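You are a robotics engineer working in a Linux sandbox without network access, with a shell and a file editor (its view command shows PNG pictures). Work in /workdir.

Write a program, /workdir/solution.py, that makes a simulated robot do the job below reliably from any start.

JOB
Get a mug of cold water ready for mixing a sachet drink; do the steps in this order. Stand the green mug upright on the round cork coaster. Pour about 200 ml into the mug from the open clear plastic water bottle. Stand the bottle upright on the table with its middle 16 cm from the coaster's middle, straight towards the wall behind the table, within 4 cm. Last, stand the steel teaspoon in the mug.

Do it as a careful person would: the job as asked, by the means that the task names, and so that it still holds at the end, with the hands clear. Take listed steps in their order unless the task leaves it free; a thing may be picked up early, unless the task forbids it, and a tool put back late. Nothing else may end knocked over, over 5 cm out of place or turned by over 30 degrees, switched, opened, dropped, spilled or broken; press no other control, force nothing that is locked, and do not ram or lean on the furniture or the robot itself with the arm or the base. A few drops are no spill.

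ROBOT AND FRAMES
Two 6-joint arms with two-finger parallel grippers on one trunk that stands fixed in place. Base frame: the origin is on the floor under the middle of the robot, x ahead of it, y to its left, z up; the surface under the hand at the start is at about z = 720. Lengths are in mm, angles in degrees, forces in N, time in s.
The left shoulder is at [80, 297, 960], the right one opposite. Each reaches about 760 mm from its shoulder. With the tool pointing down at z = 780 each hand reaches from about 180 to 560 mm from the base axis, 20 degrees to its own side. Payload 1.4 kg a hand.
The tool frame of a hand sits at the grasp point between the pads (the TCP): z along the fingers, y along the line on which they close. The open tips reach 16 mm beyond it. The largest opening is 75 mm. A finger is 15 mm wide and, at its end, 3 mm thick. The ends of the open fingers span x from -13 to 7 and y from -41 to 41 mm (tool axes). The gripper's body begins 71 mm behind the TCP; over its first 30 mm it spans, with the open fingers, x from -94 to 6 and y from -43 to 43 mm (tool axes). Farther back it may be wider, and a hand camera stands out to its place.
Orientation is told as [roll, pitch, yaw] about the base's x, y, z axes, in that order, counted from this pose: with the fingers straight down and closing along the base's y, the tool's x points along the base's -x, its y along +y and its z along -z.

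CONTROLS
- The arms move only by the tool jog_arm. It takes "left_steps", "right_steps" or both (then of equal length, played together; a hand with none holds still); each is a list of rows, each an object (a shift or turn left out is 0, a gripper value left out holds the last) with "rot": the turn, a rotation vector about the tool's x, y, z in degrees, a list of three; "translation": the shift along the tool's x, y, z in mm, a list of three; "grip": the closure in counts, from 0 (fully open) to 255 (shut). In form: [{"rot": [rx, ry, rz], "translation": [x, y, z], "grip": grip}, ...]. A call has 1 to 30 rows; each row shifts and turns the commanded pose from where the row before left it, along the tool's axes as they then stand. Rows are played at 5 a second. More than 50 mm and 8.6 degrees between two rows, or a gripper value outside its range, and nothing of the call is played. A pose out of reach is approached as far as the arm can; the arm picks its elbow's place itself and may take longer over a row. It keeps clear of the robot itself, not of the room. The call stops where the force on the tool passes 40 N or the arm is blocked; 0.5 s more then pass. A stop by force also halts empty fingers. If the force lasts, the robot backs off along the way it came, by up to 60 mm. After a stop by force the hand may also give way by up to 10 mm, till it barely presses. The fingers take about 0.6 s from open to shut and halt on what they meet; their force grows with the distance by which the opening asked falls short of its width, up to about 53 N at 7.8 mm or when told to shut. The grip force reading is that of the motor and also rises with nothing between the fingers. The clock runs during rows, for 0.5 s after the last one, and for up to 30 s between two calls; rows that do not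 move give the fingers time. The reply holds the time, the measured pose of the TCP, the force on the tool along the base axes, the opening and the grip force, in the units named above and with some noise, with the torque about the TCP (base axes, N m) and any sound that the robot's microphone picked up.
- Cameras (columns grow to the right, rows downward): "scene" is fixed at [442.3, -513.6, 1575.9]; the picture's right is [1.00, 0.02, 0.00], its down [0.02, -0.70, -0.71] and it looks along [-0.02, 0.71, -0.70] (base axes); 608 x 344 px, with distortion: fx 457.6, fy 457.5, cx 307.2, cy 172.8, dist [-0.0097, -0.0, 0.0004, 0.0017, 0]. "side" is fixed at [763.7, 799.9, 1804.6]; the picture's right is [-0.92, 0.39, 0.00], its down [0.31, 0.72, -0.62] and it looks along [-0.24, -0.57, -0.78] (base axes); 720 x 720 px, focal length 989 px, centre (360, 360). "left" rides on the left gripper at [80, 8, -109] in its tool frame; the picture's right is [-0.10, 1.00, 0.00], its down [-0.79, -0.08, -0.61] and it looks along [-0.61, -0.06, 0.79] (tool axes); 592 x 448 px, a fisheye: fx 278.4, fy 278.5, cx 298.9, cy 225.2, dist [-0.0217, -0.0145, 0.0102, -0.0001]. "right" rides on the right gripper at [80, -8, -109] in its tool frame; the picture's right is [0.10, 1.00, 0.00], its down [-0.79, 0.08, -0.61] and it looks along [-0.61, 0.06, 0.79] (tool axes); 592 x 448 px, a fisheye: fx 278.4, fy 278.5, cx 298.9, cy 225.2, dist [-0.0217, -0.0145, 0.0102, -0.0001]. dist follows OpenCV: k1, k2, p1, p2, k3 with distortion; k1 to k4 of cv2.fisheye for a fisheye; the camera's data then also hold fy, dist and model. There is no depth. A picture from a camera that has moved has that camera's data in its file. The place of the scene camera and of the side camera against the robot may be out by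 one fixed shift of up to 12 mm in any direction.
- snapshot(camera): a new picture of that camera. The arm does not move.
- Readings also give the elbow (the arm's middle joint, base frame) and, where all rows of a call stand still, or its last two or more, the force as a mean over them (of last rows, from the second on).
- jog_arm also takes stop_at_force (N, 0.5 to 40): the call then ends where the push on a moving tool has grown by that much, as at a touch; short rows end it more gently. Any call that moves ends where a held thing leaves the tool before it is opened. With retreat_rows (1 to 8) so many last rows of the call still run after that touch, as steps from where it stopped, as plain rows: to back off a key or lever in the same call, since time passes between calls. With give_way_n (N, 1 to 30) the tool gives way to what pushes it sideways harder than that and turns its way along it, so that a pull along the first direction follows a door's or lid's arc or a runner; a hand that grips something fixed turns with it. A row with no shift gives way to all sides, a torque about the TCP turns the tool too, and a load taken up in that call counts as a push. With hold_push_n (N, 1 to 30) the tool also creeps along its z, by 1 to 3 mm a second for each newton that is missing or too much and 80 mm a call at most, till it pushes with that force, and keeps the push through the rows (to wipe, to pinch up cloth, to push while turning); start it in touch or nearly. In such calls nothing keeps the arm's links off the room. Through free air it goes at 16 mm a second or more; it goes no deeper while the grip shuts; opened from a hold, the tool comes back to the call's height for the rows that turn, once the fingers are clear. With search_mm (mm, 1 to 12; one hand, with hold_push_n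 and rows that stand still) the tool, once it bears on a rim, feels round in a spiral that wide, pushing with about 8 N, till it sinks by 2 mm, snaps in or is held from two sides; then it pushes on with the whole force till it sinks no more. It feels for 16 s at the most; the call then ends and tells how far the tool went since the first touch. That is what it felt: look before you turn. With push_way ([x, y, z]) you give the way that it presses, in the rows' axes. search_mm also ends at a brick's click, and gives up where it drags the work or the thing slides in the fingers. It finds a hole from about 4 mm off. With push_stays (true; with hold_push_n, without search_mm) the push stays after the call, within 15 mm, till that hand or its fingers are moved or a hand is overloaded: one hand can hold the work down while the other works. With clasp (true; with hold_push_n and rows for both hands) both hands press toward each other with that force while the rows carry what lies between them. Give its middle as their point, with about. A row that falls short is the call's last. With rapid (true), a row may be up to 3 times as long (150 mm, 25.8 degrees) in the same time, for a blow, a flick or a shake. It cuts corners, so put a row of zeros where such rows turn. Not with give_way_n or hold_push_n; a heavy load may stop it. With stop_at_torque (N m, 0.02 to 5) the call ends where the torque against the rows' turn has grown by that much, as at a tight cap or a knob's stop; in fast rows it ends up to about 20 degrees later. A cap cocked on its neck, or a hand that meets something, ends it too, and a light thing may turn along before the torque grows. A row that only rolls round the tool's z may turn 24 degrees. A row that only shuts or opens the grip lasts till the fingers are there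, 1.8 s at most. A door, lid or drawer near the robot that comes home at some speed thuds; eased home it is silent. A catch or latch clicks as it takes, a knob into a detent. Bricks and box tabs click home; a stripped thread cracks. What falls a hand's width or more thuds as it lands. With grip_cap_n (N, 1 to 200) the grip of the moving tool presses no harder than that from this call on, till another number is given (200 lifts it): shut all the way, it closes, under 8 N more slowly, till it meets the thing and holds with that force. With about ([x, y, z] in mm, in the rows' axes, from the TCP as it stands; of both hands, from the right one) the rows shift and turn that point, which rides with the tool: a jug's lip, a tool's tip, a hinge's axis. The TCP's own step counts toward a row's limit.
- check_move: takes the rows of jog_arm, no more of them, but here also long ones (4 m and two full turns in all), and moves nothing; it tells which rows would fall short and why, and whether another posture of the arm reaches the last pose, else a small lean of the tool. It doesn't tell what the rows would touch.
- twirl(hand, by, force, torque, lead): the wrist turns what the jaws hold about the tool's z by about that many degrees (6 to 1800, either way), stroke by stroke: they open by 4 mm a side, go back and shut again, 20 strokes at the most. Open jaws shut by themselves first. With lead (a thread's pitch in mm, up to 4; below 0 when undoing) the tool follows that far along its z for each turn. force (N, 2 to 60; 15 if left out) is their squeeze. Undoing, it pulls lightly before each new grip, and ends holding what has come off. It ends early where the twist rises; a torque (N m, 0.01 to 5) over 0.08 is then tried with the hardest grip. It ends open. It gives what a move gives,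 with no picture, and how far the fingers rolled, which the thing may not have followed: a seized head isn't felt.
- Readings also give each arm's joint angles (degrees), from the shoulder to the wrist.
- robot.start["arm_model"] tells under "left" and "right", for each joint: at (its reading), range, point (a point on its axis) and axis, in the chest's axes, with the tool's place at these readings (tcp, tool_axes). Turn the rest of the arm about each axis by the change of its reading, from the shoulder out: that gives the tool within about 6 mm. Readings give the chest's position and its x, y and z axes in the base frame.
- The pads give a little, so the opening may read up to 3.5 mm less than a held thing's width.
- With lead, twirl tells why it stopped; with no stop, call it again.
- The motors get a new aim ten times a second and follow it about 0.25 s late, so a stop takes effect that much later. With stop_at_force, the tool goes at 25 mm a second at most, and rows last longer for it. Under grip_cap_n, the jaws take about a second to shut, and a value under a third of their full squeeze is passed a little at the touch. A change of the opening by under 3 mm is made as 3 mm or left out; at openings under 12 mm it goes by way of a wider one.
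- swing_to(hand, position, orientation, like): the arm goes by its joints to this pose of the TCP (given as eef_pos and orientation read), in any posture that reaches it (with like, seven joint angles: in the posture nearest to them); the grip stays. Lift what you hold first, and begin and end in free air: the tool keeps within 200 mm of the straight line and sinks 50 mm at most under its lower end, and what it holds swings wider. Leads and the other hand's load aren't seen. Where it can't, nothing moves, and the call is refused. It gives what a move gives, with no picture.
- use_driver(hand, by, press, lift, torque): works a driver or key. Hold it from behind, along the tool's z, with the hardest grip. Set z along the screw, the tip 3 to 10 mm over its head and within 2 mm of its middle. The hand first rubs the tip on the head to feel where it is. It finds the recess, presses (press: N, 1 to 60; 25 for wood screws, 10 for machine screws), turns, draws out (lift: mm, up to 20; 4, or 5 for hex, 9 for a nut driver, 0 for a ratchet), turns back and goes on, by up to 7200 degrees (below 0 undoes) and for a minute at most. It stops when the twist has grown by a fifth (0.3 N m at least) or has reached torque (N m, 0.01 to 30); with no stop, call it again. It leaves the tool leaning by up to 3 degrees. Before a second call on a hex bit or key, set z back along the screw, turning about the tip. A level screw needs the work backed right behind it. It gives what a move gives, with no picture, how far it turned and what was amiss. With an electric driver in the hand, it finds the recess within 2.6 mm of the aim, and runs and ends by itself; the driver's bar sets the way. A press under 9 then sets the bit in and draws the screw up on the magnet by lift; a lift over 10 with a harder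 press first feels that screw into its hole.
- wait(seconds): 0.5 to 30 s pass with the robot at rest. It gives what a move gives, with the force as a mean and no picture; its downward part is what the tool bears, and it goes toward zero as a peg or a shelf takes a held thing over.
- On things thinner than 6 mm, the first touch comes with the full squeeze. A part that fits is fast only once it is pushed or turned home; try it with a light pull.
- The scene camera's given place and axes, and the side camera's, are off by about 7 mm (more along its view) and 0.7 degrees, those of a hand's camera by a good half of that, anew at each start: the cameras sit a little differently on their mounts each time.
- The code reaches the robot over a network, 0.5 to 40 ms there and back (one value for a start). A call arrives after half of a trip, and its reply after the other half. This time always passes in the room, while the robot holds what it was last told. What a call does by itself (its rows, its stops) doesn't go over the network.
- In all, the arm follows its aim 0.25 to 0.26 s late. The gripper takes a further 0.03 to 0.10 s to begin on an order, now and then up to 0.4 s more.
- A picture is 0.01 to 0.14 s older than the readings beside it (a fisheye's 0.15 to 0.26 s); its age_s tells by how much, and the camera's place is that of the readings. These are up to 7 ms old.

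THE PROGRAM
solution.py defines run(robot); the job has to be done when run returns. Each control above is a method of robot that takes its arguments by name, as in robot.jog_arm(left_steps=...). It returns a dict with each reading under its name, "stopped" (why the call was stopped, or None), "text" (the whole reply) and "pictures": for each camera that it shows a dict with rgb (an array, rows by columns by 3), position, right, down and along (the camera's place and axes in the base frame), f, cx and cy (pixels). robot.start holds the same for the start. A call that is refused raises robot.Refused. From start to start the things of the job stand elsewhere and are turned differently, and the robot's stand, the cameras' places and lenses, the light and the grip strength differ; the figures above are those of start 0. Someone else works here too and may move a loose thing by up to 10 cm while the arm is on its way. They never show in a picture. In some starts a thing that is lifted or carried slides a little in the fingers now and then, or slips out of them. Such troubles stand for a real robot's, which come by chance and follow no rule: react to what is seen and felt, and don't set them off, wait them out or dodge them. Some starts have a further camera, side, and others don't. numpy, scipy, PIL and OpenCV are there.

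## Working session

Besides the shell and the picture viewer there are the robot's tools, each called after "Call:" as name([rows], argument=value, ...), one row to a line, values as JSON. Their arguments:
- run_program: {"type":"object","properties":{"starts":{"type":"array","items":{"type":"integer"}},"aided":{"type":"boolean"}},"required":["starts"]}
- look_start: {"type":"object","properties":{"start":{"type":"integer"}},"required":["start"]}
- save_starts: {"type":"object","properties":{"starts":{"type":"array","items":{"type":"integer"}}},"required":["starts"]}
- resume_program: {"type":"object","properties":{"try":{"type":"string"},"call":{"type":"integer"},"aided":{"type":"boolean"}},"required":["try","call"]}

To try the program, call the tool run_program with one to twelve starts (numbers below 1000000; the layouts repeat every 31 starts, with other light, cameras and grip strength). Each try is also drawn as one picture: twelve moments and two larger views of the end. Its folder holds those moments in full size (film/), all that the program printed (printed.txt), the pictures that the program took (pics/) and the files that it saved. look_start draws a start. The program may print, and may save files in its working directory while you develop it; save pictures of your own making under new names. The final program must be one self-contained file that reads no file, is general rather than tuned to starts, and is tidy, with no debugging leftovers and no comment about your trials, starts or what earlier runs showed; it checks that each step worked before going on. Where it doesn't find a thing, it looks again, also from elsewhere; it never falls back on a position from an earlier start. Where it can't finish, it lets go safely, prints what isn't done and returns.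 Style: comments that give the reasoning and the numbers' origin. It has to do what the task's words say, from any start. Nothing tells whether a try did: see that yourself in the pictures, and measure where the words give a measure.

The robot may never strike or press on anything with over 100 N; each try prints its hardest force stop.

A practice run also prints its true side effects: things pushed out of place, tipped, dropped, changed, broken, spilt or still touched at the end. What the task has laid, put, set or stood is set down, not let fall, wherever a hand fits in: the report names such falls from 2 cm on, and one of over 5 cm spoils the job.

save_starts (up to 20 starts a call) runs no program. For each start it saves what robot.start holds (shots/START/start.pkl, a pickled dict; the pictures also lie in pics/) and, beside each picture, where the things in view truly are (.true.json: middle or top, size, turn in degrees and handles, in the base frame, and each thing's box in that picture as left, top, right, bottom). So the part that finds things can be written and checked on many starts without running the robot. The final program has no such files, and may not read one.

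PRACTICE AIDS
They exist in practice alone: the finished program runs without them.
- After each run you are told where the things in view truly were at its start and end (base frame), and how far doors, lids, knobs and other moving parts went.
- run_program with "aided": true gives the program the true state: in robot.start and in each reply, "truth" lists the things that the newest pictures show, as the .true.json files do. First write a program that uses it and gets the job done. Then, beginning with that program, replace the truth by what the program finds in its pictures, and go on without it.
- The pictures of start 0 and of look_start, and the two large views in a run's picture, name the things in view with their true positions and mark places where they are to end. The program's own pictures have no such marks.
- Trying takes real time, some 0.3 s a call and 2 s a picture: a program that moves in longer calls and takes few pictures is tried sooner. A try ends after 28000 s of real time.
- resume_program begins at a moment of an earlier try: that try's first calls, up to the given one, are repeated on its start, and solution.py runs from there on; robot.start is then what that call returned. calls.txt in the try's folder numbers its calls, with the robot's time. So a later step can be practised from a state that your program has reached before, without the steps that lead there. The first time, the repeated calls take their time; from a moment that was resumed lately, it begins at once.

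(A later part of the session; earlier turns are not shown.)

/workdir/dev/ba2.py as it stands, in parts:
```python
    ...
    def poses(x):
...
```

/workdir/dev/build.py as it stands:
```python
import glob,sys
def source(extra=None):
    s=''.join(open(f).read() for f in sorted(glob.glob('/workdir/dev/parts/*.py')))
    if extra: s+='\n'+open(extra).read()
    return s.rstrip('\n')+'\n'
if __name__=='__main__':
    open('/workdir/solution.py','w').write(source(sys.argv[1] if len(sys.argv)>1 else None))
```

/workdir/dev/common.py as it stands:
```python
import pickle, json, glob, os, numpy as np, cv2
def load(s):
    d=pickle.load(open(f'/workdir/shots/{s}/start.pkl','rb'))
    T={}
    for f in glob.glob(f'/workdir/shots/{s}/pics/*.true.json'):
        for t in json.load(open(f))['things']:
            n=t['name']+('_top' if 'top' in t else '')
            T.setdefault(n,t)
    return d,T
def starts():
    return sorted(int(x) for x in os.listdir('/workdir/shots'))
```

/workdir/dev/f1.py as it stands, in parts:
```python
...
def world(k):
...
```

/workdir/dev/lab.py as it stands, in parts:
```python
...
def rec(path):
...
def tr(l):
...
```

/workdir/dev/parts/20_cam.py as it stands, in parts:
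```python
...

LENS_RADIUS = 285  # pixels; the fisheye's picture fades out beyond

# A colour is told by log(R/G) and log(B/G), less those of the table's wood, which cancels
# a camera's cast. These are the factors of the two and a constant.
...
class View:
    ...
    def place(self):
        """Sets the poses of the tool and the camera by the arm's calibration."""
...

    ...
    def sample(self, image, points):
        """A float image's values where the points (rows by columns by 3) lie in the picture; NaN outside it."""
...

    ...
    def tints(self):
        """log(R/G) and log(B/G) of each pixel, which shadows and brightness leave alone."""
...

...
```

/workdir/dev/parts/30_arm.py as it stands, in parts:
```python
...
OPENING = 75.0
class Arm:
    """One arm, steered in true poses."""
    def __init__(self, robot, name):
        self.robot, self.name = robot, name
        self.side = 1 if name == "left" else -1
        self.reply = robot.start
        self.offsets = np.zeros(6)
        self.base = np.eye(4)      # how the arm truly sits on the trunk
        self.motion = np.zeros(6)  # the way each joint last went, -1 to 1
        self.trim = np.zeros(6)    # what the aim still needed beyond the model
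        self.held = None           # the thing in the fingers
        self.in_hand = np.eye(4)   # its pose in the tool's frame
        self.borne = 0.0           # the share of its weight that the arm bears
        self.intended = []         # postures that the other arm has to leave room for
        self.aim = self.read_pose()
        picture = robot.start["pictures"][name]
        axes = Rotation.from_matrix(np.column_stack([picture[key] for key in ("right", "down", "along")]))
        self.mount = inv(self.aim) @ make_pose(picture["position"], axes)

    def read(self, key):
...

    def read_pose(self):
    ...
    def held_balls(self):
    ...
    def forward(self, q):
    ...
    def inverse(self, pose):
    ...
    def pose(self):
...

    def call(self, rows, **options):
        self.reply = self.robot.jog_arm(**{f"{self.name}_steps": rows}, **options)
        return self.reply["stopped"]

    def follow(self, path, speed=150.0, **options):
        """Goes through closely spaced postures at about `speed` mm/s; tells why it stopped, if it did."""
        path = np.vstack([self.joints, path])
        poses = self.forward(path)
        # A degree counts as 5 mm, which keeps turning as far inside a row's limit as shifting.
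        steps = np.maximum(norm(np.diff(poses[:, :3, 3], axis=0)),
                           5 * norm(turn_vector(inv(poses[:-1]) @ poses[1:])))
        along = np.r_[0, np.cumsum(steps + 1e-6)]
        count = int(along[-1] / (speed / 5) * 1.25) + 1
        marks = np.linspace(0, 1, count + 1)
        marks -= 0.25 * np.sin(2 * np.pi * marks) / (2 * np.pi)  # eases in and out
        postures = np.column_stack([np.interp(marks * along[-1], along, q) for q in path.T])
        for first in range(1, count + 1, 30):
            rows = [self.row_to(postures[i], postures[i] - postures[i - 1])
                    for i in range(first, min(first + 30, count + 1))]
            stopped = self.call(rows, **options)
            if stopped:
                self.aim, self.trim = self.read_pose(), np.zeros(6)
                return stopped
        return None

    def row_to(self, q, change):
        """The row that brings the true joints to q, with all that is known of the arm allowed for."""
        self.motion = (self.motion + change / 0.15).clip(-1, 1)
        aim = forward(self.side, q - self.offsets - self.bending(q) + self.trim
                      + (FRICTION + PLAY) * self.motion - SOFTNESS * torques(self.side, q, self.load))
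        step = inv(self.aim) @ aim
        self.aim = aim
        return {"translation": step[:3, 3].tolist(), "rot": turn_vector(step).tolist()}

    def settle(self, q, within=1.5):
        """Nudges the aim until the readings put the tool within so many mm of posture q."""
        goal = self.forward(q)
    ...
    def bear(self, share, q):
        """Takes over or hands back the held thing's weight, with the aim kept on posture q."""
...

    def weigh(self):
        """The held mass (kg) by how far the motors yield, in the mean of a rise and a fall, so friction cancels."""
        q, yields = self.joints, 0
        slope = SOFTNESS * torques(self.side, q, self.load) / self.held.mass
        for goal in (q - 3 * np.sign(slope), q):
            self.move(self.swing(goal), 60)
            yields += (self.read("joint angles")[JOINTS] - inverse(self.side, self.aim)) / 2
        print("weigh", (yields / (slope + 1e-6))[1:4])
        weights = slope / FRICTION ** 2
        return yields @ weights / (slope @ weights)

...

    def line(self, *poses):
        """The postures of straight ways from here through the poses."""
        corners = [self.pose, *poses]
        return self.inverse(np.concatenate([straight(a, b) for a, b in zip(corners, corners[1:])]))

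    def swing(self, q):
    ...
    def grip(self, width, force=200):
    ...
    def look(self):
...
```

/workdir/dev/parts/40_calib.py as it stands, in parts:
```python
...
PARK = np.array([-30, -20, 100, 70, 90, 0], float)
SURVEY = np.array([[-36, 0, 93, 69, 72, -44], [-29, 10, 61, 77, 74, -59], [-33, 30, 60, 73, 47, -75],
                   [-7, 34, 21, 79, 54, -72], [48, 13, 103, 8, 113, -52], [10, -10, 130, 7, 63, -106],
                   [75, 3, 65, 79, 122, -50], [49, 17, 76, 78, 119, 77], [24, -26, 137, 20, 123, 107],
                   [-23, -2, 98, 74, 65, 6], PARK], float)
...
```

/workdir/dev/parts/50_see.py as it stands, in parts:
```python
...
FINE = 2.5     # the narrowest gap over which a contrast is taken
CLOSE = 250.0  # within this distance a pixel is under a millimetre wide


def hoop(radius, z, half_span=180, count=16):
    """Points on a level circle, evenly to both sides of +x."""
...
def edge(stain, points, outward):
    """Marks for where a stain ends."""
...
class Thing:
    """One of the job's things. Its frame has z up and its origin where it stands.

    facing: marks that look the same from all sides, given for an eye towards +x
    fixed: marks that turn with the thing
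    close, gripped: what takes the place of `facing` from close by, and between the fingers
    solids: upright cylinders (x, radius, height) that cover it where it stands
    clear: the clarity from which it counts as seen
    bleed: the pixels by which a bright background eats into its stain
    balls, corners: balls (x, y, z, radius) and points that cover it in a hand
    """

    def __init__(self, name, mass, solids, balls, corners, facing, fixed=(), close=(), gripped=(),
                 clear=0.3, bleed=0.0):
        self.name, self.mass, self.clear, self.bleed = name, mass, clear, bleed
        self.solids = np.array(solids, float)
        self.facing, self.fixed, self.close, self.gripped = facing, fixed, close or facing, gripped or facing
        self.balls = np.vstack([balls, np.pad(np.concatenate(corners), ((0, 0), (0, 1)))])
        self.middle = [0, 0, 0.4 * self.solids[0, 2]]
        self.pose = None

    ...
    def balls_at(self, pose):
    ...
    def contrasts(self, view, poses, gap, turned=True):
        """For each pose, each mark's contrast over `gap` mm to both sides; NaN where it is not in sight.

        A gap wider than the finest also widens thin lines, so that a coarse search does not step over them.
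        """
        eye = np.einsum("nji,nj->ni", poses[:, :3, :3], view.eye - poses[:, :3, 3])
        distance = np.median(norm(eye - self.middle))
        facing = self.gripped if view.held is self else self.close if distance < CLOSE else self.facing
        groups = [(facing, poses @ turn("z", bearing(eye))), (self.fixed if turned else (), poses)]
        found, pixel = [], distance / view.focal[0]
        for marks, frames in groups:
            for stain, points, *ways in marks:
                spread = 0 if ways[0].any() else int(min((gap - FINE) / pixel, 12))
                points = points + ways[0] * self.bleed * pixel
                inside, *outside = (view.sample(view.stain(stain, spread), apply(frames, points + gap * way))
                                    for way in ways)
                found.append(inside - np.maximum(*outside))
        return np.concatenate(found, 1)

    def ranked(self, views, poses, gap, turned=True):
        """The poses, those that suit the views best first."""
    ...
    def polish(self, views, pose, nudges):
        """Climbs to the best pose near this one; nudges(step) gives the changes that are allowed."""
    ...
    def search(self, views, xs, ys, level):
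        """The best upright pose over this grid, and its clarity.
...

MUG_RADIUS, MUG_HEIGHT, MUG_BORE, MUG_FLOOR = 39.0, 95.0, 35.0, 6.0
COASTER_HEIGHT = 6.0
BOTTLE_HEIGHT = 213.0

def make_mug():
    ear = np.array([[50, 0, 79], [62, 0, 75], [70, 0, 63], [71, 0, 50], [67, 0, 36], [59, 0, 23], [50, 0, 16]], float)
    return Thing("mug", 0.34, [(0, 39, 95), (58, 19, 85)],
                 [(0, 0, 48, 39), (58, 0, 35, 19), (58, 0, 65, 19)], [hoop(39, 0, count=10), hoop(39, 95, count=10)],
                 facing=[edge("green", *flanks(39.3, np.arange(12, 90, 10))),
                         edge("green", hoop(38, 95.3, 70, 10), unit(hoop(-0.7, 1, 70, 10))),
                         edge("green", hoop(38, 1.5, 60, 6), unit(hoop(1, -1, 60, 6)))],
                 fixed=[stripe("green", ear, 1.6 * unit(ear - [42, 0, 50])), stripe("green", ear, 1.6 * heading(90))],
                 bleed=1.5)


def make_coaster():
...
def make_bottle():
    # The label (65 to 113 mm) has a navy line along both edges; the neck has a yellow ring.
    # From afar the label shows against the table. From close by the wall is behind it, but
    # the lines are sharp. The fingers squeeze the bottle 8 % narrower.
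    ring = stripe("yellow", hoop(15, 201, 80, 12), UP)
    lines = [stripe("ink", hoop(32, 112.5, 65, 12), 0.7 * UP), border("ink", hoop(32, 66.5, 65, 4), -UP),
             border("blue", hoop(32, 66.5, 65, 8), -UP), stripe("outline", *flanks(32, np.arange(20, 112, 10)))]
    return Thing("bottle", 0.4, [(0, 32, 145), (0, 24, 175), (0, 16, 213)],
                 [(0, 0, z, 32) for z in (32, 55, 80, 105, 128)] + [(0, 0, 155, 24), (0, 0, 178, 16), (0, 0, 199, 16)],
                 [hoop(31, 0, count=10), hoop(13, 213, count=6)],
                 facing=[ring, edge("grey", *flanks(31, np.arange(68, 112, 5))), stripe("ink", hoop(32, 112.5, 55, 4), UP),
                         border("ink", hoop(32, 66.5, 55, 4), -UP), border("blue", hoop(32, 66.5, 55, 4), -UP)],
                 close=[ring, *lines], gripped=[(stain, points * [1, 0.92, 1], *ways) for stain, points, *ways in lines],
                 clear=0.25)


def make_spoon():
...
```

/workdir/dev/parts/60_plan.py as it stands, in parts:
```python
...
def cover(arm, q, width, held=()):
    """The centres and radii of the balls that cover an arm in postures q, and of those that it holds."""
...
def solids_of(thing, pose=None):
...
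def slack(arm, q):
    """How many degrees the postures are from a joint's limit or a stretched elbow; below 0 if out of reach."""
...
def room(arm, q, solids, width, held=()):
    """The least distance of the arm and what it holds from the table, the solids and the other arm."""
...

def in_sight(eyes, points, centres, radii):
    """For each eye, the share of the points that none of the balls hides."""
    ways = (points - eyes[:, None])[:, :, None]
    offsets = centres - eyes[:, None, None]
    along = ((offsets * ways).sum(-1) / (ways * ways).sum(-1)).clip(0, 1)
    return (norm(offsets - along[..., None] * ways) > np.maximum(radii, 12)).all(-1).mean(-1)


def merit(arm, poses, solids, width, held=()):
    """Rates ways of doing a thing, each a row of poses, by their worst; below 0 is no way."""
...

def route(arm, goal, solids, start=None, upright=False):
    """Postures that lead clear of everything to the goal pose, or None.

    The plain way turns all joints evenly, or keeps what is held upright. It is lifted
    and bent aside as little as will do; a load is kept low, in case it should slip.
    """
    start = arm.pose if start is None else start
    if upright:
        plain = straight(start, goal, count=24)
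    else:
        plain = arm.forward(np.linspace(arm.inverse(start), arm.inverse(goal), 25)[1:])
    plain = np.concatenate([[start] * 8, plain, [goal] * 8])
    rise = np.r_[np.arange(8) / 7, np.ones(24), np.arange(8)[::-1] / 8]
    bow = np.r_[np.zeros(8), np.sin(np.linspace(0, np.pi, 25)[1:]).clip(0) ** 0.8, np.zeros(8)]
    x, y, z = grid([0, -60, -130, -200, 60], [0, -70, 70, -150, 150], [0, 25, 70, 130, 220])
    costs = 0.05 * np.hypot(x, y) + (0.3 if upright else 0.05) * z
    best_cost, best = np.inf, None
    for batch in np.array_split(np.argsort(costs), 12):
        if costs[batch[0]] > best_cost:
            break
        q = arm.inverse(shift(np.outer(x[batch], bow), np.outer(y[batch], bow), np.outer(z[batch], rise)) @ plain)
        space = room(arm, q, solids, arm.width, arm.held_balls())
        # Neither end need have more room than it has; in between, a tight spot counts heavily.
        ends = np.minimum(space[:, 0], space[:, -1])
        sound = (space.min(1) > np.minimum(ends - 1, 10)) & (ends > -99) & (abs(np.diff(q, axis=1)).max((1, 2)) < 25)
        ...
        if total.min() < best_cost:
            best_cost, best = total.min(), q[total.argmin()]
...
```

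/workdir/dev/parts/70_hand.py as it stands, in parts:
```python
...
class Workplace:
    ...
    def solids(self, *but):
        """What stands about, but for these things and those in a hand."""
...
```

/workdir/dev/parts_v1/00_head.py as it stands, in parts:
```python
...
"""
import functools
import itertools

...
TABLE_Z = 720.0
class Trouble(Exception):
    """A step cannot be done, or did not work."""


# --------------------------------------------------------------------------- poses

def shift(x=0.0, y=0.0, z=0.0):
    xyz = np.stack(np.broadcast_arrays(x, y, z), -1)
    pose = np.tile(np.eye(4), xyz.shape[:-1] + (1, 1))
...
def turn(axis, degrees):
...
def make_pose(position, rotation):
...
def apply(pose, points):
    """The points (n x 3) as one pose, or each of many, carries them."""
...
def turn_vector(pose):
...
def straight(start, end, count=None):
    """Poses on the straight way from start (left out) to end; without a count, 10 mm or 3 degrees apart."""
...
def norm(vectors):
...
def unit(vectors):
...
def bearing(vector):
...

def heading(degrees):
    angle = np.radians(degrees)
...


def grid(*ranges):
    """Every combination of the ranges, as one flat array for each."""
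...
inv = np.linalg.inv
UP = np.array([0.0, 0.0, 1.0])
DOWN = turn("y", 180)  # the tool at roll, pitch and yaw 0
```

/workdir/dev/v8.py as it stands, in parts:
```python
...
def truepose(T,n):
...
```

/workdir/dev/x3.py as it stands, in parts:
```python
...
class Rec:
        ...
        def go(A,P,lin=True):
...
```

```bash
cd /workdir/dev; cp -r parts parts_v2; python - <<'E'
import re
def sub(path, old, new):
    s=open(path).read(); assert s.count(old)==1,(path,old,s.count(old)); open(path,'w').write(s.replace(old,new))
p='parts/00_head.py'
sub(p,'import functools\n','import collections\nimport functools\n')
sub(p,'''    """A step cannot be done, or did not work."""
''','''    """A step cannot be done, or did not work."""


def require(condition, complaint):
    if not condition:
        raise Trouble(complaint)
''')
sub(p,'''def heading(degrees):''','''def tilt_of(pose):
    return np.degrees(np.arccos(pose[2, 2].clip(-1, 1)))


def heading(degrees):''')

p='parts/30_arm.py'
sub(p,'''        self.intended = []  ''','''        self.jaws = None           # how the fingers take it
        self.retreat = None        # how the tool backs off from it; None once it has
        self.setbacks = 0          # since it was taken
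        self.intended = []  ''')
sub(p,'''    def call(self, rows, **options):
        self.reply = self.robot.jog_arm(**{f"{self.name}_steps": rows}, **options)
        return self.reply["stopped"]

    def follow(self, path, speed=150.0, **options):
        """Goes through closely spaced postures at about `speed` mm/s; tells why it stopped, if it did."""
        path = np.vstack([self.joints, path])
''','''    def holds(self):
        return self.jaws.narrowest < self.width < self.jaws.widest

    def call(self, rows, **options):
        try:
            self.reply = self.robot.jog_arm(**{f"{self.name}_steps": rows}, **options)
            stopped = self.reply["stopped"]
        except self.robot.Refused as refusal:
            stopped = refusal
        if stopped:
            self.aim, self.trim = self.read_pose(), np.zeros(6)
            raise Trouble(f"the {self.name} arm was stopped: {stopped}")
        require(self.held is None or self.holds(), f"the {self.name} hand has lost its hold")

    def move(self, path, speed=150.0, within=None):
        """Goes through closely spaced postures at about `speed` mm/s, and settles if told how closely."""
        require((slack(self, path) > -4).all(), f"the {self.name} arm cannot reach that far")
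        path = np.vstack([self.joints, path])
''')
sub(p,'''            rows = [self.row_to(postures[i], postures[i] - postures[i - 1])
                    for i in range(first, min(first + 30, count + 1))]
            stopped = self.call(rows, **options)
            if stopped:
                self.aim, self.trim = self.read_pose(), np.zeros(6)
                return stopped
        return None
''','''            self.call([self.row_to(postures[i], postures[i] - postures[i - 1])
                       for i in range(first, min(first + 30, count + 1))])
        if within:
            self.settle(path[-1], within)
''')
sub(p,'''        step = inv(self.aim) @ aim
        self.aim = aim
        return {"translation": step[:3, 3].tolist(), "rot": turn_vector(step).tolist()}
''','''        step = inv(self.aim) @ aim
        # What is beyond a row's limit of 50 mm and 8.6 degrees is left to the next row.
        way, spin = np.array([step[:3, 3], turn_vector(step)]) / max(1, norm(step[:3, 3]) / 49, norm(turn_vector(step)) / 8.4)
        self.aim = self.aim @ make_pose(way, Rotation.from_rotvec(spin, degrees=True))
        return {"translation": way.tolist(), "rot": spin.tolist()}
''')
s=open(p).read()
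a=s.index('    def weigh(self):'); b=s.index('    def line(self')
s=s[:a]+s[b:]
s=s.replace('''    def line(self, *poses):
        """The postures of straight ways from here through the poses."""
        corners = [self.pose, *poses]
        return self.inverse(np.concatenate([straight(a, b) for a, b in zip(corners, corners[1:])]))
''','''    def line(self, pose):
        """The postures of the straight way from here to a pose."""
        return self.inverse(straight(self.pose, pose))
''')
open(p,'w').write(s)

p='parts/50_see.py'
sub(p,'''    close, gripped: what takes the place of `facing` from close by, and between the fingers
''','''    close: what takes the place of `facing` from close by
    above: further marks of that kind that show only from above
    girth: the width of a thing that the fingers squeeze narrower
''')
sub(p,'''close=(), gripped=(),
                 clear=0.3, bleed=0.0):
        self.name, self.mass, self.clear, self.bleed = name, mass, clear, bleed
        self.solids = np.array(solids, float)
        self.facing, self.fixed, self.close, self.gripped = facing, fixed, close or facing, gripped or facing
''','''close=(), above=(),
                 girth=None, clear=0.3, bleed=0.0):
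        self.name, self.mass, self.girth, self.clear, self.bleed = name, mass, girth, clear, bleed
        self.solids = np.array(solids, float)
        self.facing, self.fixed, self.close, self.above = facing, fixed, close or facing, above
''')
sub(p,'''        facing = self.gripped if view.held is self else self.close if distance < CLOSE else self.facing
        groups = [(facing, poses @ turn("z", bearing(eye))), (self.fixed if turned else (), poses)]
''','''        facing = poses @ turn("z", bearing(eye))
        if view.held is self and self.girth:  # the pads give 1.5 mm of their own
            facing = facing * [1, (view.width + 1.5) / self.girth, 1, 1]
        from_above = np.median(unit(eye - self.solids[0, 2] * UP)[:, 2]) > 0.4
        groups = [(self.close if distance < CLOSE else self.facing, facing),
                  (self.above if from_above else (), facing), (self.fixed if turned else (), poses)]
''')
sub(p,'''MUG_RADIUS, MUG_HEIGHT, MUG_BORE, MUG_FLOOR = 39.0, 95.0, 35.0, 6.0
''','''MUG_HEIGHT, MUG_BORE, MUG_FLOOR = 95.0, 35.0, 5.0  # the bore is a radius
''')
sub(p,'''def make_mug():
''','''def make_rim():
    """The mug as told by its white inside alone."""
    return Thing("mug's rim", 0, [(0, 39, 95)], [(0, 0, 48, 39)], [hoop(39, 95)],
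                 facing=[edge("grey", hoop(38, 95, count=18), hoop(1, 0, count=18))], clear=0.4)


def make_mug():
''')
sub(p,'''                 bleed=1.5)''','''                 above=make_rim().facing, bleed=1.5)''')
sub(p,''' The fingers squeeze the bottle 8 % narrower.''','')
sub(p,'''close=[ring, *lines], gripped=[(stain, points * [1, 0.92, 1], *ways) for stain, points, *ways in lines],
                 clear=0.25)''','''close=[ring, *lines], girth=64, clear=0.25)''')
E
grep -n "bleed" parts/50_see.py
```

```text
46:    bleed: the pixels by which a bright background eats into its stain
51:                 girth=None, clear=0.3, bleed=0.0):
52:        self.name, self.mass, self.girth, self.clear, self.bleed = name, mass, girth, clear, bleed
83:                points = points + ways[0] * self.bleed * pixel
151:                 above=make_rim().facing, bleed=1.5)
```

```bash
cd /workdir/dev; python - <<'E'
def sub(path, old, new):
    s=open(path).read(); assert s.count(old)==1,(path,old,s.count(old)); open(path,'w').write(s.replace(old,new))
p='parts/50_see.py'
sub(p,'''    bleed: the pixels by which a bright background eats into its stain
''','')
sub(p,'girth=None, clear=0.3, bleed=0.0):','girth=None, clear=0.3):')
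sub(p,'self.name, self.mass, self.girth, self.clear, self.bleed = name, mass, girth, clear, bleed','self.name, self.mass, self.girth, self.clear = name, mass, girth, clear')
sub(p,'ways[0] * self.bleed * pixel','ways[0] * BLEED.get(stain, 0) * pixel')
sub(p,'above=make_rim().facing, bleed=1.5)','above=make_rim().facing)')
sub(p,'''CLOSE = 250.0  # within this distance a pixel is under a millimetre wide
''','''CLOSE = 250.0  # within this distance a pixel is under a millimetre wide
BLEED = {"green": 1.5}  # the pixels by which a bright background eats into a dark stain
''')
open('parts/55_water.py','w').write('''
# --------------------------------------------------------------------------- water
# Water may look darker or brighter than the mug's white wall, but it is always bluer:
# log(B/R) steps up by 0.1 to 0.2 at the waterline, and by half that at most at a shadow.

WALL_HEIGHTS = np.arange(0, MUG_HEIGHT, 0.5)


def wall_blueness(view, place):
    """log(B/R) of the mug's far inner wall at each height; the median passes over the jet and the bottle's neck."""
    around = heading(bearing(place - view.eye) + np.arange(-75, 76, 2.5))
    rays = place + MUG_BORE * around + WALL_HEIGHTS[:, None, None] * UP - view.eye
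    eye = view.eye - place - MUG_HEIGHT * UP
    entries = eye - rays * eye[2] / rays[..., 2:]  # where the rays pass the mouth
    blueness = view.sample(view.tints[..., 1] - view.tints[..., 0] + view.blind, view.eye + rays)
    seen = np.isfinite(blueness) & ((entries @ eye < 0) | (norm(entries) < MUG_BORE - 2.5))
    return np.array([np.median(row[shown]) if shown.sum() > 8 else np.nan for row, shown in zip(blueness, seen)])


def water_shown(blueness):
    """The water under the strongest step in blueness, between bands of 8 mm; 0 if there is no such step."""
    bands = np.convolve(blueness, np.ones(16) / 16, "valid")
    steps = np.nan_to_num(bands[:-16] - bands[16:])
    level = WALL_HEIGHTS[16 + steps.argmax()]
    print("   step", level, steps.max().round(3))  #DBG
    return np.pi * MUG_BORE ** 2 * (level - MUG_FLOOR) / 1000 if steps.max() > 0.055 else 0.0
''')
E
cat > w3.py <<'E'
from lab import *
rim=make_rim(); mug=make_mug()
for r,ref,idx in (('014_start3',42,[31,33,44,46,47,48,49,52,53,54,55,56,60,61,70]),('014_start0',41,[31,33,43,54,59,60,61,62,64,67,68,69]),('012_start3',34,[36,44,48,52,56,58])):
    D,arms,V=rec(r); T=[v.truth['mug'] for v in V[30:] if 'mug' in v.truth][-1]; m=np.array(T['centre'])-19*heading(T['yaw'])
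    st=np.arange(-20,21,5)
    def B(v):
        p,c=rim.search([v],m[0]+st,m[1]+st,726); return wall_blueness(v,p[:3,3]),p[:3,3]-m,c
    dry=B(V[ref])[0]
    for i in idx:
        b,p,c=B(V[i]); q,cm=mug.search([V[i]],m[0]+np.arange(-130,131,5),m[1]+np.arange(-130,131,5),726)
        print(r[2:],i,p[:2],round(c,2),'mug',(q[:3,3]-m)[:2],q[2,3],round(cm,2),end=''); w=water_shown(b-(dry if V[i].tag=='pour' else 0)); print('      ',round(w)) 
E
python w3.py | paste - - | cut -c1-130
```

```text
4_start3 31 [-3.5 -3.5] 0.99 mug [-2.62 -4.34] 726.0 0.39   step 52.5 0.002	       0
4_start3 33 [-3. -3.] 0.92 mug [-0.1  -3.98] 726.5 0.53   step 22.5 0.004	       0
4_start3 44 [-1.  -4.5] 0.76 mug [-1.01 -5.54] 726.0 0.45   step 26.5 0.006	       0
4_start3 46 [-0.5 -4. ] 0.7 mug [-1.12 -5.16] 726.0 0.43   step 8.0 0.005	       0
4_start3 47 [-0.5 -4.5] 0.77 mug [-0.69 -5.32] 726.0 0.47   step 14.5 0.075	       37
4_start3 48 [-0.5 -5. ] 0.75 mug [-0.42 -5.4 ] 726.0 0.47   step 33.0 0.073	       108
4_start3 49 [-1.5 -4. ] 0.95 mug [-1.42 -4.5 ] 726.0 0.54   step 34.0 0.075	       112
4_start3 52 [-1.  -3.5] 0.79 mug [-1.28 -4.04] 726.0 0.46   step 33.5 0.076	       110
4_start3 53 [-0.5 -4. ] 0.76 mug [-0.96 -4.72] 726.0 0.47   step 33.5 0.077	       110
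4_start3 54 [-0.5 -4. ] 0.75 mug [-0.83 -4.24] 726.0 0.46   step 41.5 0.081	       140
4_start3 55 [-1.5 -4. ] 0.72 mug [-0.83 -4.28] 726.0 0.45   step 52.0 0.082	       181
4_start3 56 [-1.5 -4.5] 0.91 mug [-0.91 -5.24] 726.0 0.53   step 51.5 0.084	       179
4_start3 60 [-1.5 -4. ] 0.97 mug [-0.34 -3.81] 726.0 0.39   step 50.5 0.102	       175
4_start3 61 [-2.5 -4. ] 0.86 mug [ 0.1  -5.73] 726.0 0.66   step 52.5 0.116	       183
4_start3 70 [ 0.5 -1.5] 0.91 mug [ 0.33 -1.06] 726.0 0.63   step 51.5 0.1	       179
4_start0 31 [-3.  -0.5] 0.97 mug [-0.88  0.66] 726.0 0.41   step 13.0 0.009	       0
4_start0 33 [-3.5  1. ] 0.97 mug [-2.66  0.93] 726.0 0.49   step 41.5 0.006	       0
4_start0 43 [-3.  1.] 0.82 mug [-1.78  0.23] 726.0 0.56   step 38.0 0.012	       0
4_start0 54 [-3.5  2. ] 0.84 mug [-2.01  0.69] 726.0 0.58   step 15.0 0.045	       0
4_start0 59 [-2.5  3. ] 0.85 mug [-0.96  2.71] 726.0 0.57   step 9.0 0.062	       15
4_start0 60 [-2.5  3. ] 0.86 mug [-0.92  2.33] 726.0 0.56   step 13.5 0.075	       33
4_start0 61 [-2.  3.] 0.89 mug [-0.96  2.71] 726.0 0.59   step 37.5 0.078	       125
4_start0 62 [-2.5  3. ] 0.85 mug [-1.63  2.75] 726.0 0.58   step 38.0 0.085	       127
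4_start0 64 [-2.   3.5] 0.9 mug [-1.63  2.96] 726.0 0.56   step 38.0 0.074	       127
4_start0 67 [-2.   3.5] 0.89 mug [-1.93  2.93] 726.0 0.55   step 40.5 0.08	       137
4_start0 68 [-2.   3.5] 0.89 mug [-1.38  2.49] 726.0 0.57   step 73.0 0.087	       262
4_start0 69 [-2.5  3.5] 0.92 mug [-1.97  3.32] 726.0 0.58   step 71.5 0.085	       256
2_start3 36 [-1.  -5.5] 0.83 mug [-0.34 -5.94] 726.0 0.56   step 29.0 0.024	       0
2_start3 44 [-1.  -5.5] 0.75 mug [-0.82 -5.74] 726.0 0.54   step 46.0 0.023	       0
2_start3 48 [ 0.  -4.5] 0.76 mug [-0.6  -5.28] 726.0 0.54   step 11.5 0.047	       0
2_start3 52 [ 0.  -4.5] 0.75 mug [-0.18 -5.47] 726.0 0.55   step 29.5 0.111	       94
2_start3 56 [-1.5 -4. ] 0.75 mug [ 0.01 -5.01] 726.0 0.53   step 51.0 0.145	       177
2_start3 58 [-1.  -4.5] 0.81 mug [ 0. -5.] 726.0 0.56   step 51.0 0.175	       177
```

```bash
cd /workdir/dev; python - <<'E'
def sub(path, old, new):
    s=open(path).read(); assert s.count(old)==1,(path,old,s.count(old)); open(path,'w').write(s.replace(old,new))
p='parts/50_see.py'
s=open(p).read(); a=s.index('def make_rim'); b=s.index('def make_mug'); open(p,'w').write(s[:a]+s[b:])
sub(p,'above=make_rim().facing)','above=[edge("grey", hoop(38, 95, count=18), hoop(1, 0, count=18))])')
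p='parts/55_water.py'
sub(p,'''    """The water under the strongest step in blueness, between bands of 8 mm; 0 if there is no such step."""
    bands = np.convolve(blueness, np.ones(16) / 16, "valid")
    steps = np.nan_to_num(bands[:-16] - bands[16:])
    level = WALL_HEIGHTS[16 + steps.argmax()]
''','''    """The water under the strongest step in blueness; 0 if there is no such step."""
    ramp = np.sin(np.linspace(0, 2 * np.pi, 45))  # reaches 11 mm each way, for the cameras blur colours
    steps = np.nan_to_num(np.correlate(blueness, 2 * ramp / abs(ramp).sum(), "valid"))
    level = WALL_HEIGHTS[len(ramp) // 2 + steps.argmax()]
''')
sub(p,'0.055','0.05')
E
cat > w3.py <<'E'
from lab import *
mug=make_mug()
for r,ref,idx in (('014_start3',42,[33,46,47,48,49,54,55,56,60,61,70]),('014_start0',41,[33,43,54,59,60,61,62,68,69]),('012_start3',34,[36,44,48,52,56,58])):
    D,arms,V=rec(r); T=[v.truth['mug'] for v in V[30:] if 'mug' in v.truth][-1]; m=np.array(T['centre'])-19*heading(T['yaw'])
    st=np.arange(-20,21,5)
    def B(v):
        p,c=mug.search([v],m[0]+st,m[1]+st,726); return wall_blueness(v,p[:3,3]),p[:3,3]-m,c
    dry=B(V[ref])[0]
    for i in idx:
        b,p,c=B(V[i]); print(r[2:],i,end=''); w=water_shown(b-dry); w0=water_shown(b); print('      ',round(w),round(w0)) 
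E
python w3.py | paste - - - | cut -c1-130
cat > t1.py <<'E'
from lab import *
from v8 import truepose,d
import itertools
from f1 import world
(L,R),th,T=world(0)
# lowest point over the table on swings between survey postures
def low(a,b):
    q=np.linspace(a,b,30); c,r=cover(L,q,75); return np.where(c[...,0]>250,c[...,2]-r,2000).min()
for i in range(11): print(i,forward(1,SURVEY[i])[:3,3].round(),[int(low(SURVEY[i],SURVEY[j])) for j in range(11)])
C={}
runs=['008_start1','008_start4','008_start17','008_start10','012_start3','014_start0']
for r in runs:
    D,arms,V=rec(r); T=tr(D['start']['truth'])
    for t in make_coaster(),make_mug(),make_bottle(),make_spoon():
        try: p=truepose(T,t.name)
        except KeyError: continue
        C[r,t.name]=[np.nansum(t.contrasts(v,t.search([v],p[0,3]+np.array([-5,0,5]),p[1,3]+np.array([-5,0,5]),720)[0][None],3.5))/t.contrasts(v,p[None],3.5).size for v in V[:22]]
for k,c in C.items(): print(k[0][4:],k[1][:3].ljust(4),' '.join('%2d'%max(0,x*100) for x in c))
E
python t1.py
```

```text
4_start3 33   step 22.0 0.007	   step 20.0 0.004	       0 0
4_start3 46   step 45.5 0.006	   step 45.5 0.005	       0 0
4_start3 47   step 13.0 0.092	   step 13.5 0.09	       31 33
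4_start3 48   step 32.5 0.092	   step 33.0 0.09	       106 108
4_start3 49   step 33.0 0.093	   step 33.5 0.092	       108 110
4_start3 54   step 41.0 0.101	   step 41.0 0.102	       139 139
4_start3 55   step 51.0 0.103	   step 51.5 0.105	       177 179
4_start3 56   step 50.0 0.104	   step 50.0 0.105	       173 173
4_start3 60   step 48.5 0.118	   step 48.5 0.118	       167 167
4_start3 61   step 51.0 0.128	   step 51.5 0.13	       177 179
4_start3 70   step 51.0 0.114	   step 51.5 0.116	       177 179
4_start0 33   step 70.0 0.017	   step 42.0 0.007	       0 0
4_start0 43   step 36.0 0.012	   step 37.0 0.01	       0 0
4_start0 54   step 12.0 0.07	   step 11.0 0.066	       27 23
4_start0 59   step 11.0 0.054	   step 11.0 0.052	       23 23
4_start0 60   step 11.0 0.087	   step 11.0 0.085	       23 23
4_start0 61   step 36.0 0.094	   step 36.0 0.092	       119 119
4_start0 62   step 36.5 0.1	   step 36.5 0.098	       121 121
4_start0 68   step 71.5 0.105	   step 72.0 0.085	       256 258
4_start0 69   step 71.0 0.104	   step 71.0 0.083	       254 254
2_start3 36   step 27.0 0.029	   step 32.0 0.017	       0 0
2_start3 44   step 45.0 0.029	   step 40.5 0.046	       0 0
2_start3 48   step 44.5 0.034	   step 41.0 0.051	       0 139
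2_start3 52   step 28.0 0.13	   step 29.5 0.117	       89 94
2_start3 56   step 49.0 0.183	   step 49.0 0.182	       169 169
2_start3 58   step 49.5 0.203	   step 49.5 0.203	       171 171
0 [ 326.  466. 1032.] [1013, 1013, 1009, 1013, 973, 965, 1013, 1001, 966, 997, 1013]
1 [ 404.  480. 1137.] [1013, 1107, 1009, 1107, 979, 970, 1107, 1001, 977, 998, 1062]
2 [ 484.  477. 1031.] [1009, 1009, 1009, 1009, 965, 970, 1009, 989, 973, 998, 1009]
3 [ 556.  297. 1197.] [1013, 1107, 1009, 1160, 979, 970, 1142, 1001, 977, 998, 1062]
4 [ 458.    2. 1022.] [973, 979, 965, 979, 979, 970, 979, 966, 973, 960, 979]
5 [ 464.  190. 1014.] [965, 970, 970, 970, 970, 970, 970, 950, 947, 953, 970]
6 [ 256.   19. 1190.] [1013, 1107, 1009, 1142, 979, 970, 1205, 1001, 977, 998, 1062]
7 [ 337.   47. 1021.] [1001, 1001, 989, 1001, 966, 950, 1001, 1001, 977, 997, 1001]
8 [ 394.  212. 1020.] [966, 977, 973, 977, 973, 947, 977, 977, 977, 959, 977]
9 [ 325.  332. 1031.] [997, 998, 998, 998, 960, 953, 998, 997, 959, 998, 998]
10 [ 270.  421. 1080.] [1013, 1062, 1009, 1062, 979, 970, 1062, 1001, 977, 998, 1062]
start1 coa  46 45 45 49 32 29 55 45  0 55  0 24 17 14 33 59  9 52 39  0 35  0
start1 mug  71 68 70 59 21 62 37 52 27 73 70 48 37 47 44 55 49 45 52  0 43  0
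start1 bot  47 44 38 35 39 37 32 47  0 58  0 42 34 39 22  0 16 23 45  4 36 11
start1 spo  84 78 84  0  0 58  0 69 82 80 78 15 20  8 28 54 26 41  0  0 27  0
start4 coa  45 45 43 52 66 40 55 64  0 54  0 60 58 44 63 35 71 61 64  0 65 43
start4 mug  37 35 46 51 55 56 54 60  0 42  0 32 60 71 20  0 44  0 58 67 35 38
start4 bot  42 28 27 30 10 42 35  0  0 38  0 44 47 54  0  0  5  0 44 54 49 52
start4 spo  64 65 61 17  0 67 74 58  1 77  0 60 53 41 59 56  0 76 28  0 50  0
start17 coa  44 45 43 53 65 22 54 60  0 52  0 57 56 36 41  0 69 46 61 11 63 11
start17 mug  41 34 47 52 67 57 61 74  0 47  0 21 64 51 18  0 37  0 75 78 67 65
start17 bot  41 33 32 26  0 33 33  0  0 23  0 50 37 50  0  0  0  0 58 42 42 49
start17 spo  63 71 67 79  0 90 31 86 84 78 75 33 36 25 46 84 51 63 86  0 54  0
start10 coa  43 44 42 48 29 30 51 46  0 52  0 24 13 18 36 53 26 56 64  0 36  0
start10 mug  61 54 60 60 64 69 46 66  0 63  0 61 59 58 63 35 75 28 64  0 61 55
start10 bot  40 36 33 30 43 24 32 43  0 44  0 50 45 55 34  0 37 23 48  8 48 26
start10 spo  62 62 36  0  0 84 44 84 33 65 12 39 40 20 32 82 10 76 19  0 27  0
start3 coa  49 49 48 52 30 60 55 64  0 57 27 42 40 23 30 36 38 51 60  0 47  0
start3 mug  65 58 50 62 81 73 66 73  0 71 54 35 45 54  5 32 54  0 68  0 20 16
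start3 bot  45 39 44 45 33 56 29 58  0 50  0 38 26 34  1  0 31  0 48 28 42 14
start3 spo  76 81 84 14  0 67  0 60 80 79 73 15 21 12  1  3 33 41 52  0 28  0
start0 coa  50 47 47 29  0 59 38 62 38 56 31 31 25  7 38 68 28 60 66  0 51  0
start0 mug  51 50 56 45  0 50  0 59 48 52 50 45 40 53 50 68 61 48 61  0 31  0
start0 bot  39 38 38 34 42 18 26 50  0 40  0 41 38 43 37 24 23 27 50  0 43 13
start0 spo  86 70 77  0  0 39  0 74 81 87 82 29 31 24 41 52 24 42  0  0 40  0
```

```bash
cd /workdir/dev; sed -i 's/np.linspace(0, 2 \* np.pi, 45))  # reaches 11 mm/np.linspace(0, 2 * np.pi, 37))  # reaches 9 mm/; s/> 0.05 else/> 0.055 else/' parts/55_water.py
cat > parts/70_hand.py <<'E'

# ----------------------------------------------------------------------- handling

HEADINGS = np.arange(-180, 180, 7.5)
CARRY_HEIGHT = 22.0       # clears the spoon and a bottle's cap, and is no great fall
MOVED = 12.0              # the cameras agree better than this; a thing that is further off has been moved
TOUR = SURVEY[[2, 7, 9]]  # these show the whole work area between them

# How the fingers take a thing: their opening before, their force, the widths that they
# read while they hold it, and how far the aim goes beneath the table to keep them down on it.
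Jaws = collections.namedtuple("Jaws", "opening force narrowest widest press")


def pitched(degrees):
    """The tool pointing down, then tipped towards +x; its camera is underneath."""
    return turn("y", -degrees) @ DOWN


def all_round(place):
    return shift(*place) @ turn("z", HEADINGS)


def upright(pose, level):
    """The pose put upright on a level."""
    return shift(*pose[:2, 3], level) @ turn("z", bearing(pose[:3, 0]))


class Workplace:
    """The arms and the things, and the moves that all steps are made of."""

    def __init__(self, robot):
        self.arms = left, right = Arm(robot, "left"), Arm(robot, "right")
        left.other, right.other = right, left
        self.things = [make_coaster(), make_mug(), make_bottle(), make_spoon()]
        self.coaster, self.mug, self.bottle, self.spoon = self.things
        self.overview = []  # the survey's views
        self.setbacks = 0
        self.chance = np.random.default_rng(0)

    def best_first(self, scores):
        """The indices of the scores above 0, the best first; after setbacks, other ways get a chance."""
        order = np.argsort(-scores + self.chance.normal(0, min(2 * self.setbacks, 8), len(scores)))
        return order[scores[order] > 0]

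    def standing(self, *but):
        """The things that are known to stand about, but for these."""
        but = [*but, *(arm.held for arm in self.arms)]
        return [thing for thing in self.things if thing.pose is not None and thing not in but]

    def solids(self, *but):
        # Other things stand behind the job's own. They are not looked for; the arms keep out of there.
        far = max([self.coaster.place[0] + 160] + [thing.place[0] for thing in self.things if thing.pose is not None])
        return np.vstack([solids_of(thing) for thing in self.standing(*but)] + [(far + 75 + 1e4, 0, 1e4, TABLE_Z + 240)])

    def level_under(self, thing, place):
        return TABLE_Z + COASTER_HEIGHT * (thing is self.mug and norm((place - self.coaster.place)[:2]) < 50)

    # Looking

    def spot(self, thing, views, reach=130, around=None):
        """Looks for a thing round where it was; tells whether it is there."""
        around = thing.place if around is None else around
        steps = np.arange(-reach, reach + 1, 5)
        pose, clarity = thing.search(views, around[0] + steps, around[1] + steps, self.level_under(thing, around))
        print("  spot", thing.name, views[0].arm.name[0], len(views), pose[:3, 3] - around, round(bearing(pose[:3, 0])), round(clarity, 2))  #DBG
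        if clarity > thing.clear:
            # A single picture may hide the mug's handle, or leave open whether it is in front or behind.
            if thing is self.mug and len(views) == 1 and norm(turn_vector(inv(thing.pose) @ pose)) > 25:
                pose = shift(*(pose[:3, 3] - thing.place)) @ thing.pose
            thing.pose = pose
        return clarity > thing.clear

    def confirm(self, thing, view, reach=130):
        """Makes sure that a thing is still in its place, and takes that place more exactly."""
        was = thing.place
        require(self.spot(thing, [view], reach) and norm((thing.place - was)[:2]) < MOVED,
                f"the {thing.name} is not where it was")

    def take_stock(self, views, things):
        """Finds the things, wherever on the table they stand."""
        for thing in things:
            if thing.pose is None or not self.spot(thing, views, 15):
                guess, _ = thing.search(views, np.arange(200, 850, 7), np.arange(-550, 600, 7), TABLE_Z)
                require(self.spot(thing, views, 15, guess[:3, 3]), f"the {thing.name} is not to be seen")

    def tour(self):
        """Pictures of the table by the free hands; after more than one setback, from every survey posture."""
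        free = sorted((arm for arm in self.arms if not arm.held), key=lambda arm: -arm.pose[2, 3])
        for arm in free:
            self.park(arm)
        views = []
        for arm in free:
            for posture in TOUR if self.setbacks < 2 else SURVEY:
                path = route(arm, arm.forward(posture + arm.offsets), self.solids())
                if path is not None:
                    arm.move(path, 200)
                    views.append(arm.look())
            self.park(arm)
        require(views, "no camera gets a view of the table")
        return views

    def watch(self, thing, busy, poses, rises, sights):
        """Has the idle hand look at a thing from so many degrees above, and gives that view.

        It keeps clear of the poses that the busy hand is about to take, and has as much as
        it can of `sights` (points on the thing, for an eye towards +x) in sight at the last
        of them. If the thing does not show, it tries from other sides.
        """
        arm = busy.other
        way, spin, distance, rise = grid(np.arange(-180, 180, 15), [0, -35, 35, -70, 70], [270, 330, 400, 480], rises)
        sides = shift(*thing.place) @ turn("z", way)
        # The fingers stand in the middle of the picture, so the thing is held 22 degrees beside them.
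        hands = (sides @ shift(z=thing.solids[0, 2]) @ turn("y", 90 - rise) @ turn("z", spin + 180)
                 @ shift(z=distance) @ pitched(22 - CAMERA_PITCH) @ shift(*-arm.mount[:3, 3]))
        reachable = slack(arm, arm.inverse(hands)) > 0
        hands, sides, way, distance = hands[reachable], sides[reachable], way[reachable], distance[reachable]
        busy.intended = coming = busy.inverse(poses)
        scores = merit(arm, hands[:, None], self.solids(), OPENING) - 0.05 * (distance - 270)
        busy.intended = []
        for posture in (busy.joints, coming[-1]):
            balls = np.vstack([np.column_stack(cover(busy, posture, busy.width, busy.held_balls())),
                               *(other.balls_at(other.pose) for other in self.standing(thing))])
            scores += 25 * in_sight((hands @ arm.mount)[:, :3, 3], apply(sides, sights), balls)
        for _ in range(3):
            order = self.best_first(scores)
            k = order[self.travel(arm, hands[order], within=None)]
            print("watch", way[k], distance[k], rise[reachable][k], round(scores[k]))  #DBG
            was, view = thing.place, arm.look()
            if self.spot(thing, [view]):
                require(norm((thing.place - was)[:2]) < MOVED, f"the {thing.name} has been moved")
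                return view
            scores[abs((way - way[k] + 180) % 360 - 180) < 40] = -1
        raise Trouble(f"the {thing.name} is not to be seen")

    def follow_slide(self, arm):
        """Sees whether the held thing has slid or turned between the pads, and allows for it."""
        thing, view = arm.held, arm.look()

        def slides(*ranges):
            x, z, tip = grid(*ranges)
            return inv(arm.in_hand) @ shift(x, 0, z) @ turn("y", tip) @ arm.in_hand

        was = view.tool @ arm.in_hand
        rough = thing.ranked([view], was @ slides(np.arange(-24, 13, 4), [0, -5, 5], np.arange(-24, 25, 4)), 5.0)[0]
        now = thing.polish([view], rough, lambda step: slides(*np.outer([1, 1, 0.6], [0, -step, step])))
        change = inv(view.tool) @ now @ inv(arm.in_hand)  #DBG
        print("  hold", thing.name, change[:3, 3], turn_vector(change)[1].round(1), round(thing.clarity([view], was), 2), round(thing.clarity([view], now), 2), arm.width)  #DBG
        # The picture's grain alone changes the clarity by less than 0.1.
        if thing.clarity([view], now) > max(thing.clarity([view], was) + 0.1, thing.clear):
            arm.in_hand = inv(view.tool) @ now

    # Moving

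    def travel(self, arm, goals, within=1.5):
        """Goes to the first of the goal poses that a way leads to; tells which that was."""
        for index, goal in enumerate(goals[:12]):
            path = route(arm, goal, self.solids(), upright=arm.held in (self.mug, self.bottle))
            if path is not None:
                arm.move(path, 120 if arm.held else 200, within)
                return index
        raise Trouble(f"no clear way for the {arm.name} hand")

    def park(self, arm):
        if abs(arm.joints - arm.offsets - PARK).max() > 6:
            self.travel(arm, [arm.forward(PARK + arm.offsets)], within=None)

    def withdraw(self, arm, goal, speed, solids):
        """Goes straight towards a pose, as far as the arm reaches and has room."""
        path = arm.line(goal)
        space = room(arm, path, solids, arm.width)
        usable = np.logical_and.accumulate(space > np.clip(space[0] - 3, -50, 10))
        if usable.any():
            arm.move(path[usable], speed)

    def pick(self, thing, plan, jaws):
        """Takes a thing, unless a hand has it already, and tells which hand that is.

        plan() gives options (score, arm, poses), the poses leading from the grasp outwards.
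        The hand looks again at each of them, in case someone has moved the thing meanwhile.
        """
        for arm in self.arms:
            if arm.held is thing:
                return arm
        for arm in sorted(self.arms, key=lambda arm: arm.held is not None):
            if arm.held:
                self.put_back(arm)
            self.park(arm)
        scores, arms, ways = zip(*plan())
        order = self.best_first(np.array(scores))
        require(len(order), f"no way to take hold of the {thing.name}")
        arm = arms[order[0]]
        ways = [ways[k] for k in order if arms[k] is arm]
        grip, *stations = inv(thing.pose) @ ways[self.travel(arm, [way[-1] for way in ways])]
        print(thing.name, arm.name, round(scores[order[0]]), len(stations), arm.inverse(thing.pose @ grip).round(), grip[:3, 2])  #DBG
        arm.jaws, arm.retreat = jaws, inv(grip) @ stations[:2][-1]
        self.confirm(thing, arm.look())
        arm.grip(jaws.opening)
        for station in stations[::-1] + [shift(z=2 * jaws.press) @ grip]:
            arm.move(arm.line(thing.pose @ station), 60, within=1.0)
            if station is not stations[-1]:
                self.confirm(thing, arm.look(), reach=40)
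        arm.move(arm.line(shift(z=-jaws.press) @ thing.pose @ grip), 20, within=None if jaws.press else 1.5)
        print("  at grasp", (inv(thing.pose @ grip) @ arm.pose)[:3, 3], arm.read("contact_force"))  #DBG
        arm.grip(0, jaws.force)
        print("  closed", arm.width, arm.read("finger_force"))  #DBG
        require(arm.holds(), f"the fingers did not close on the {thing.name} as they should")
        arm.held, arm.borne, arm.setbacks = thing, 0.0, 0
        if thing is not self.spoon:  # which the shut fingers hide
            self.spot(thing, [arm.look()], reach=10)
        arm.in_hand = inv(arm.pose) @ thing.pose
        print("  in grip", (arm.in_hand @ grip)[:3, 3])  #DBG
        lift = arm.line(shift(z=CARRY_HEIGHT) @ arm.pose)
        arm.bear(1.0, lift[0] / 2 + arm.joints / 2)
        arm.move(lift, 40, within=2.0)
        if thing is not self.spoon:
            self.follow_slide(arm)
        return arm

    def carry(self, arm, place):
        """Brings the held thing over a place, turned as suits the arm; gives its pose to be."""
        poses = all_round(place)
        tools = poses @ inv(arm.in_hand)
        above, solids = shift(z=CARRY_HEIGHT) @ tools, self.solids()
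        scores = np.minimum(merit(arm, np.stack([tools, tools @ arm.retreat], 1), solids, arm.jaws.opening),
                            merit(arm, above[:, None], solids, arm.width, arm.held_balls()))
        order = self.best_first(scores + 6 - 0.03 * norm(turn_vector(inv(arm.pose) @ tools)))
        return poses[order[self.travel(arm, above[order])]]

    def set_down(self, arm, pose):
        """Lowers the held thing from just above a pose, hands over its weight and lets go."""
        thing = arm.held
        if thing is not self.spoon:
            self.follow_slide(arm)
        tool = pose @ inv(arm.in_hand)
        arm.move(arm.line(shift(z=10) @ tool), 40, within=1.0)
        # The hand's height may be out by 5 mm, and the soft arm presses with only 0.6 N for each mm beyond.
        arm.move(arm.line(shift(z=-7) @ tool), 20)
        print("  down", (arm.pose @ arm.in_hand - pose)[:3, 3], arm.read("contact_force"))  #DBG
        arm.bear(0.0, arm.joints)
        print("  down", (arm.pose @ arm.in_hand - pose)[:3, 3], arm.read("contact_force"))  #DBG
        thing.pose = pose
        self.let_go(arm)

    def put_back(self, arm):
        pose = arm.held.pose
        self.travel(arm, [shift(z=CARRY_HEIGHT) @ pose @ inv(arm.in_hand)])
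        self.set_down(arm, pose)

    def let_go(self, arm):
        """Opens the fingers and backs off the way they came."""
        arm.held, arm.trim = None, 0 * arm.trim
        arm.grip(arm.jaws.opening)
        self.withdraw(arm, arm.pose @ arm.retreat, 60, [])
        arm.retreat = None
        arm.grip(OPENING)

    def sort_out(self):
        """After a setback: free hands rise above all that may have been moved; a load that keeps giving trouble goes back."""
        for arm in sorted(self.arms, key=lambda arm: arm.held is not None):
            if arm.held and not arm.holds():
                pose = arm.pose @ arm.in_hand
                arm.held.pose, arm.held = upright(pose, self.level_under(arm.held, pose[:3, 3])), None
            if arm.held:
                arm.setbacks += 1
                if arm.setbacks == 1:
                    continue
                self.park(arm.other)
                self.put_back(arm)
            if arm.retreat is not None:
                self.let_go(arm)
            if arm.pose[2, 3] < 1000:
                self.withdraw(arm, shift(z=1040 - arm.pose[2, 3]) @ arm.pose, 120, self.solids())

E
python - <<'E'
def sub(path, old, new):
    s=open(path).read(); assert s.count(old)==1,(path,old,s.count(old)); open(path,'w').write(s.replace(old,new))
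p='/workdir/dev/parts/60_plan.py'
sub(p,'''def in_sight(eyes, points, centres, radii):
    """For each eye, the share of the points that none of the balls hides."""
''','''def in_sight(eyes, points, balls):
    """For each eye, the share of its points that none of the balls hides."""
    centres, radii = balls[:, :3], balls[:, 3]
''')
sub(p,'''def route(arm, goal, solids, start=None, upright=False):''','''def route(arm, goal, solids, upright):''')
sub(p,'''    start = arm.pose if start is None else start
''','''    start = arm.pose
''')
sub('/workdir/dev/parts/70_hand.py','self.solids())\n                if path','self.solids(), upright=False)\n                if path')
sub('/workdir/dev/parts/70_hand.py','''def upright(pose, level):
    """The pose put upright on a level."""''','''def stood(pose, level):
    """The pose put upright on a level."""''')
sub('/workdir/dev/parts/70_hand.py','= upright(pose,','= stood(pose,')
sub('/workdir/dev/parts/20_cam.py','''LENS_RADIUS = 285  # pixels; the fisheye's picture fades out beyond
''','''LENS_RADIUS = 285    # pixels; the fisheye's picture fades out beyond
CAMERA_PITCH = 37.6  # between a hand's camera and its fingers
''')
E
```

```text
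(no output)
```

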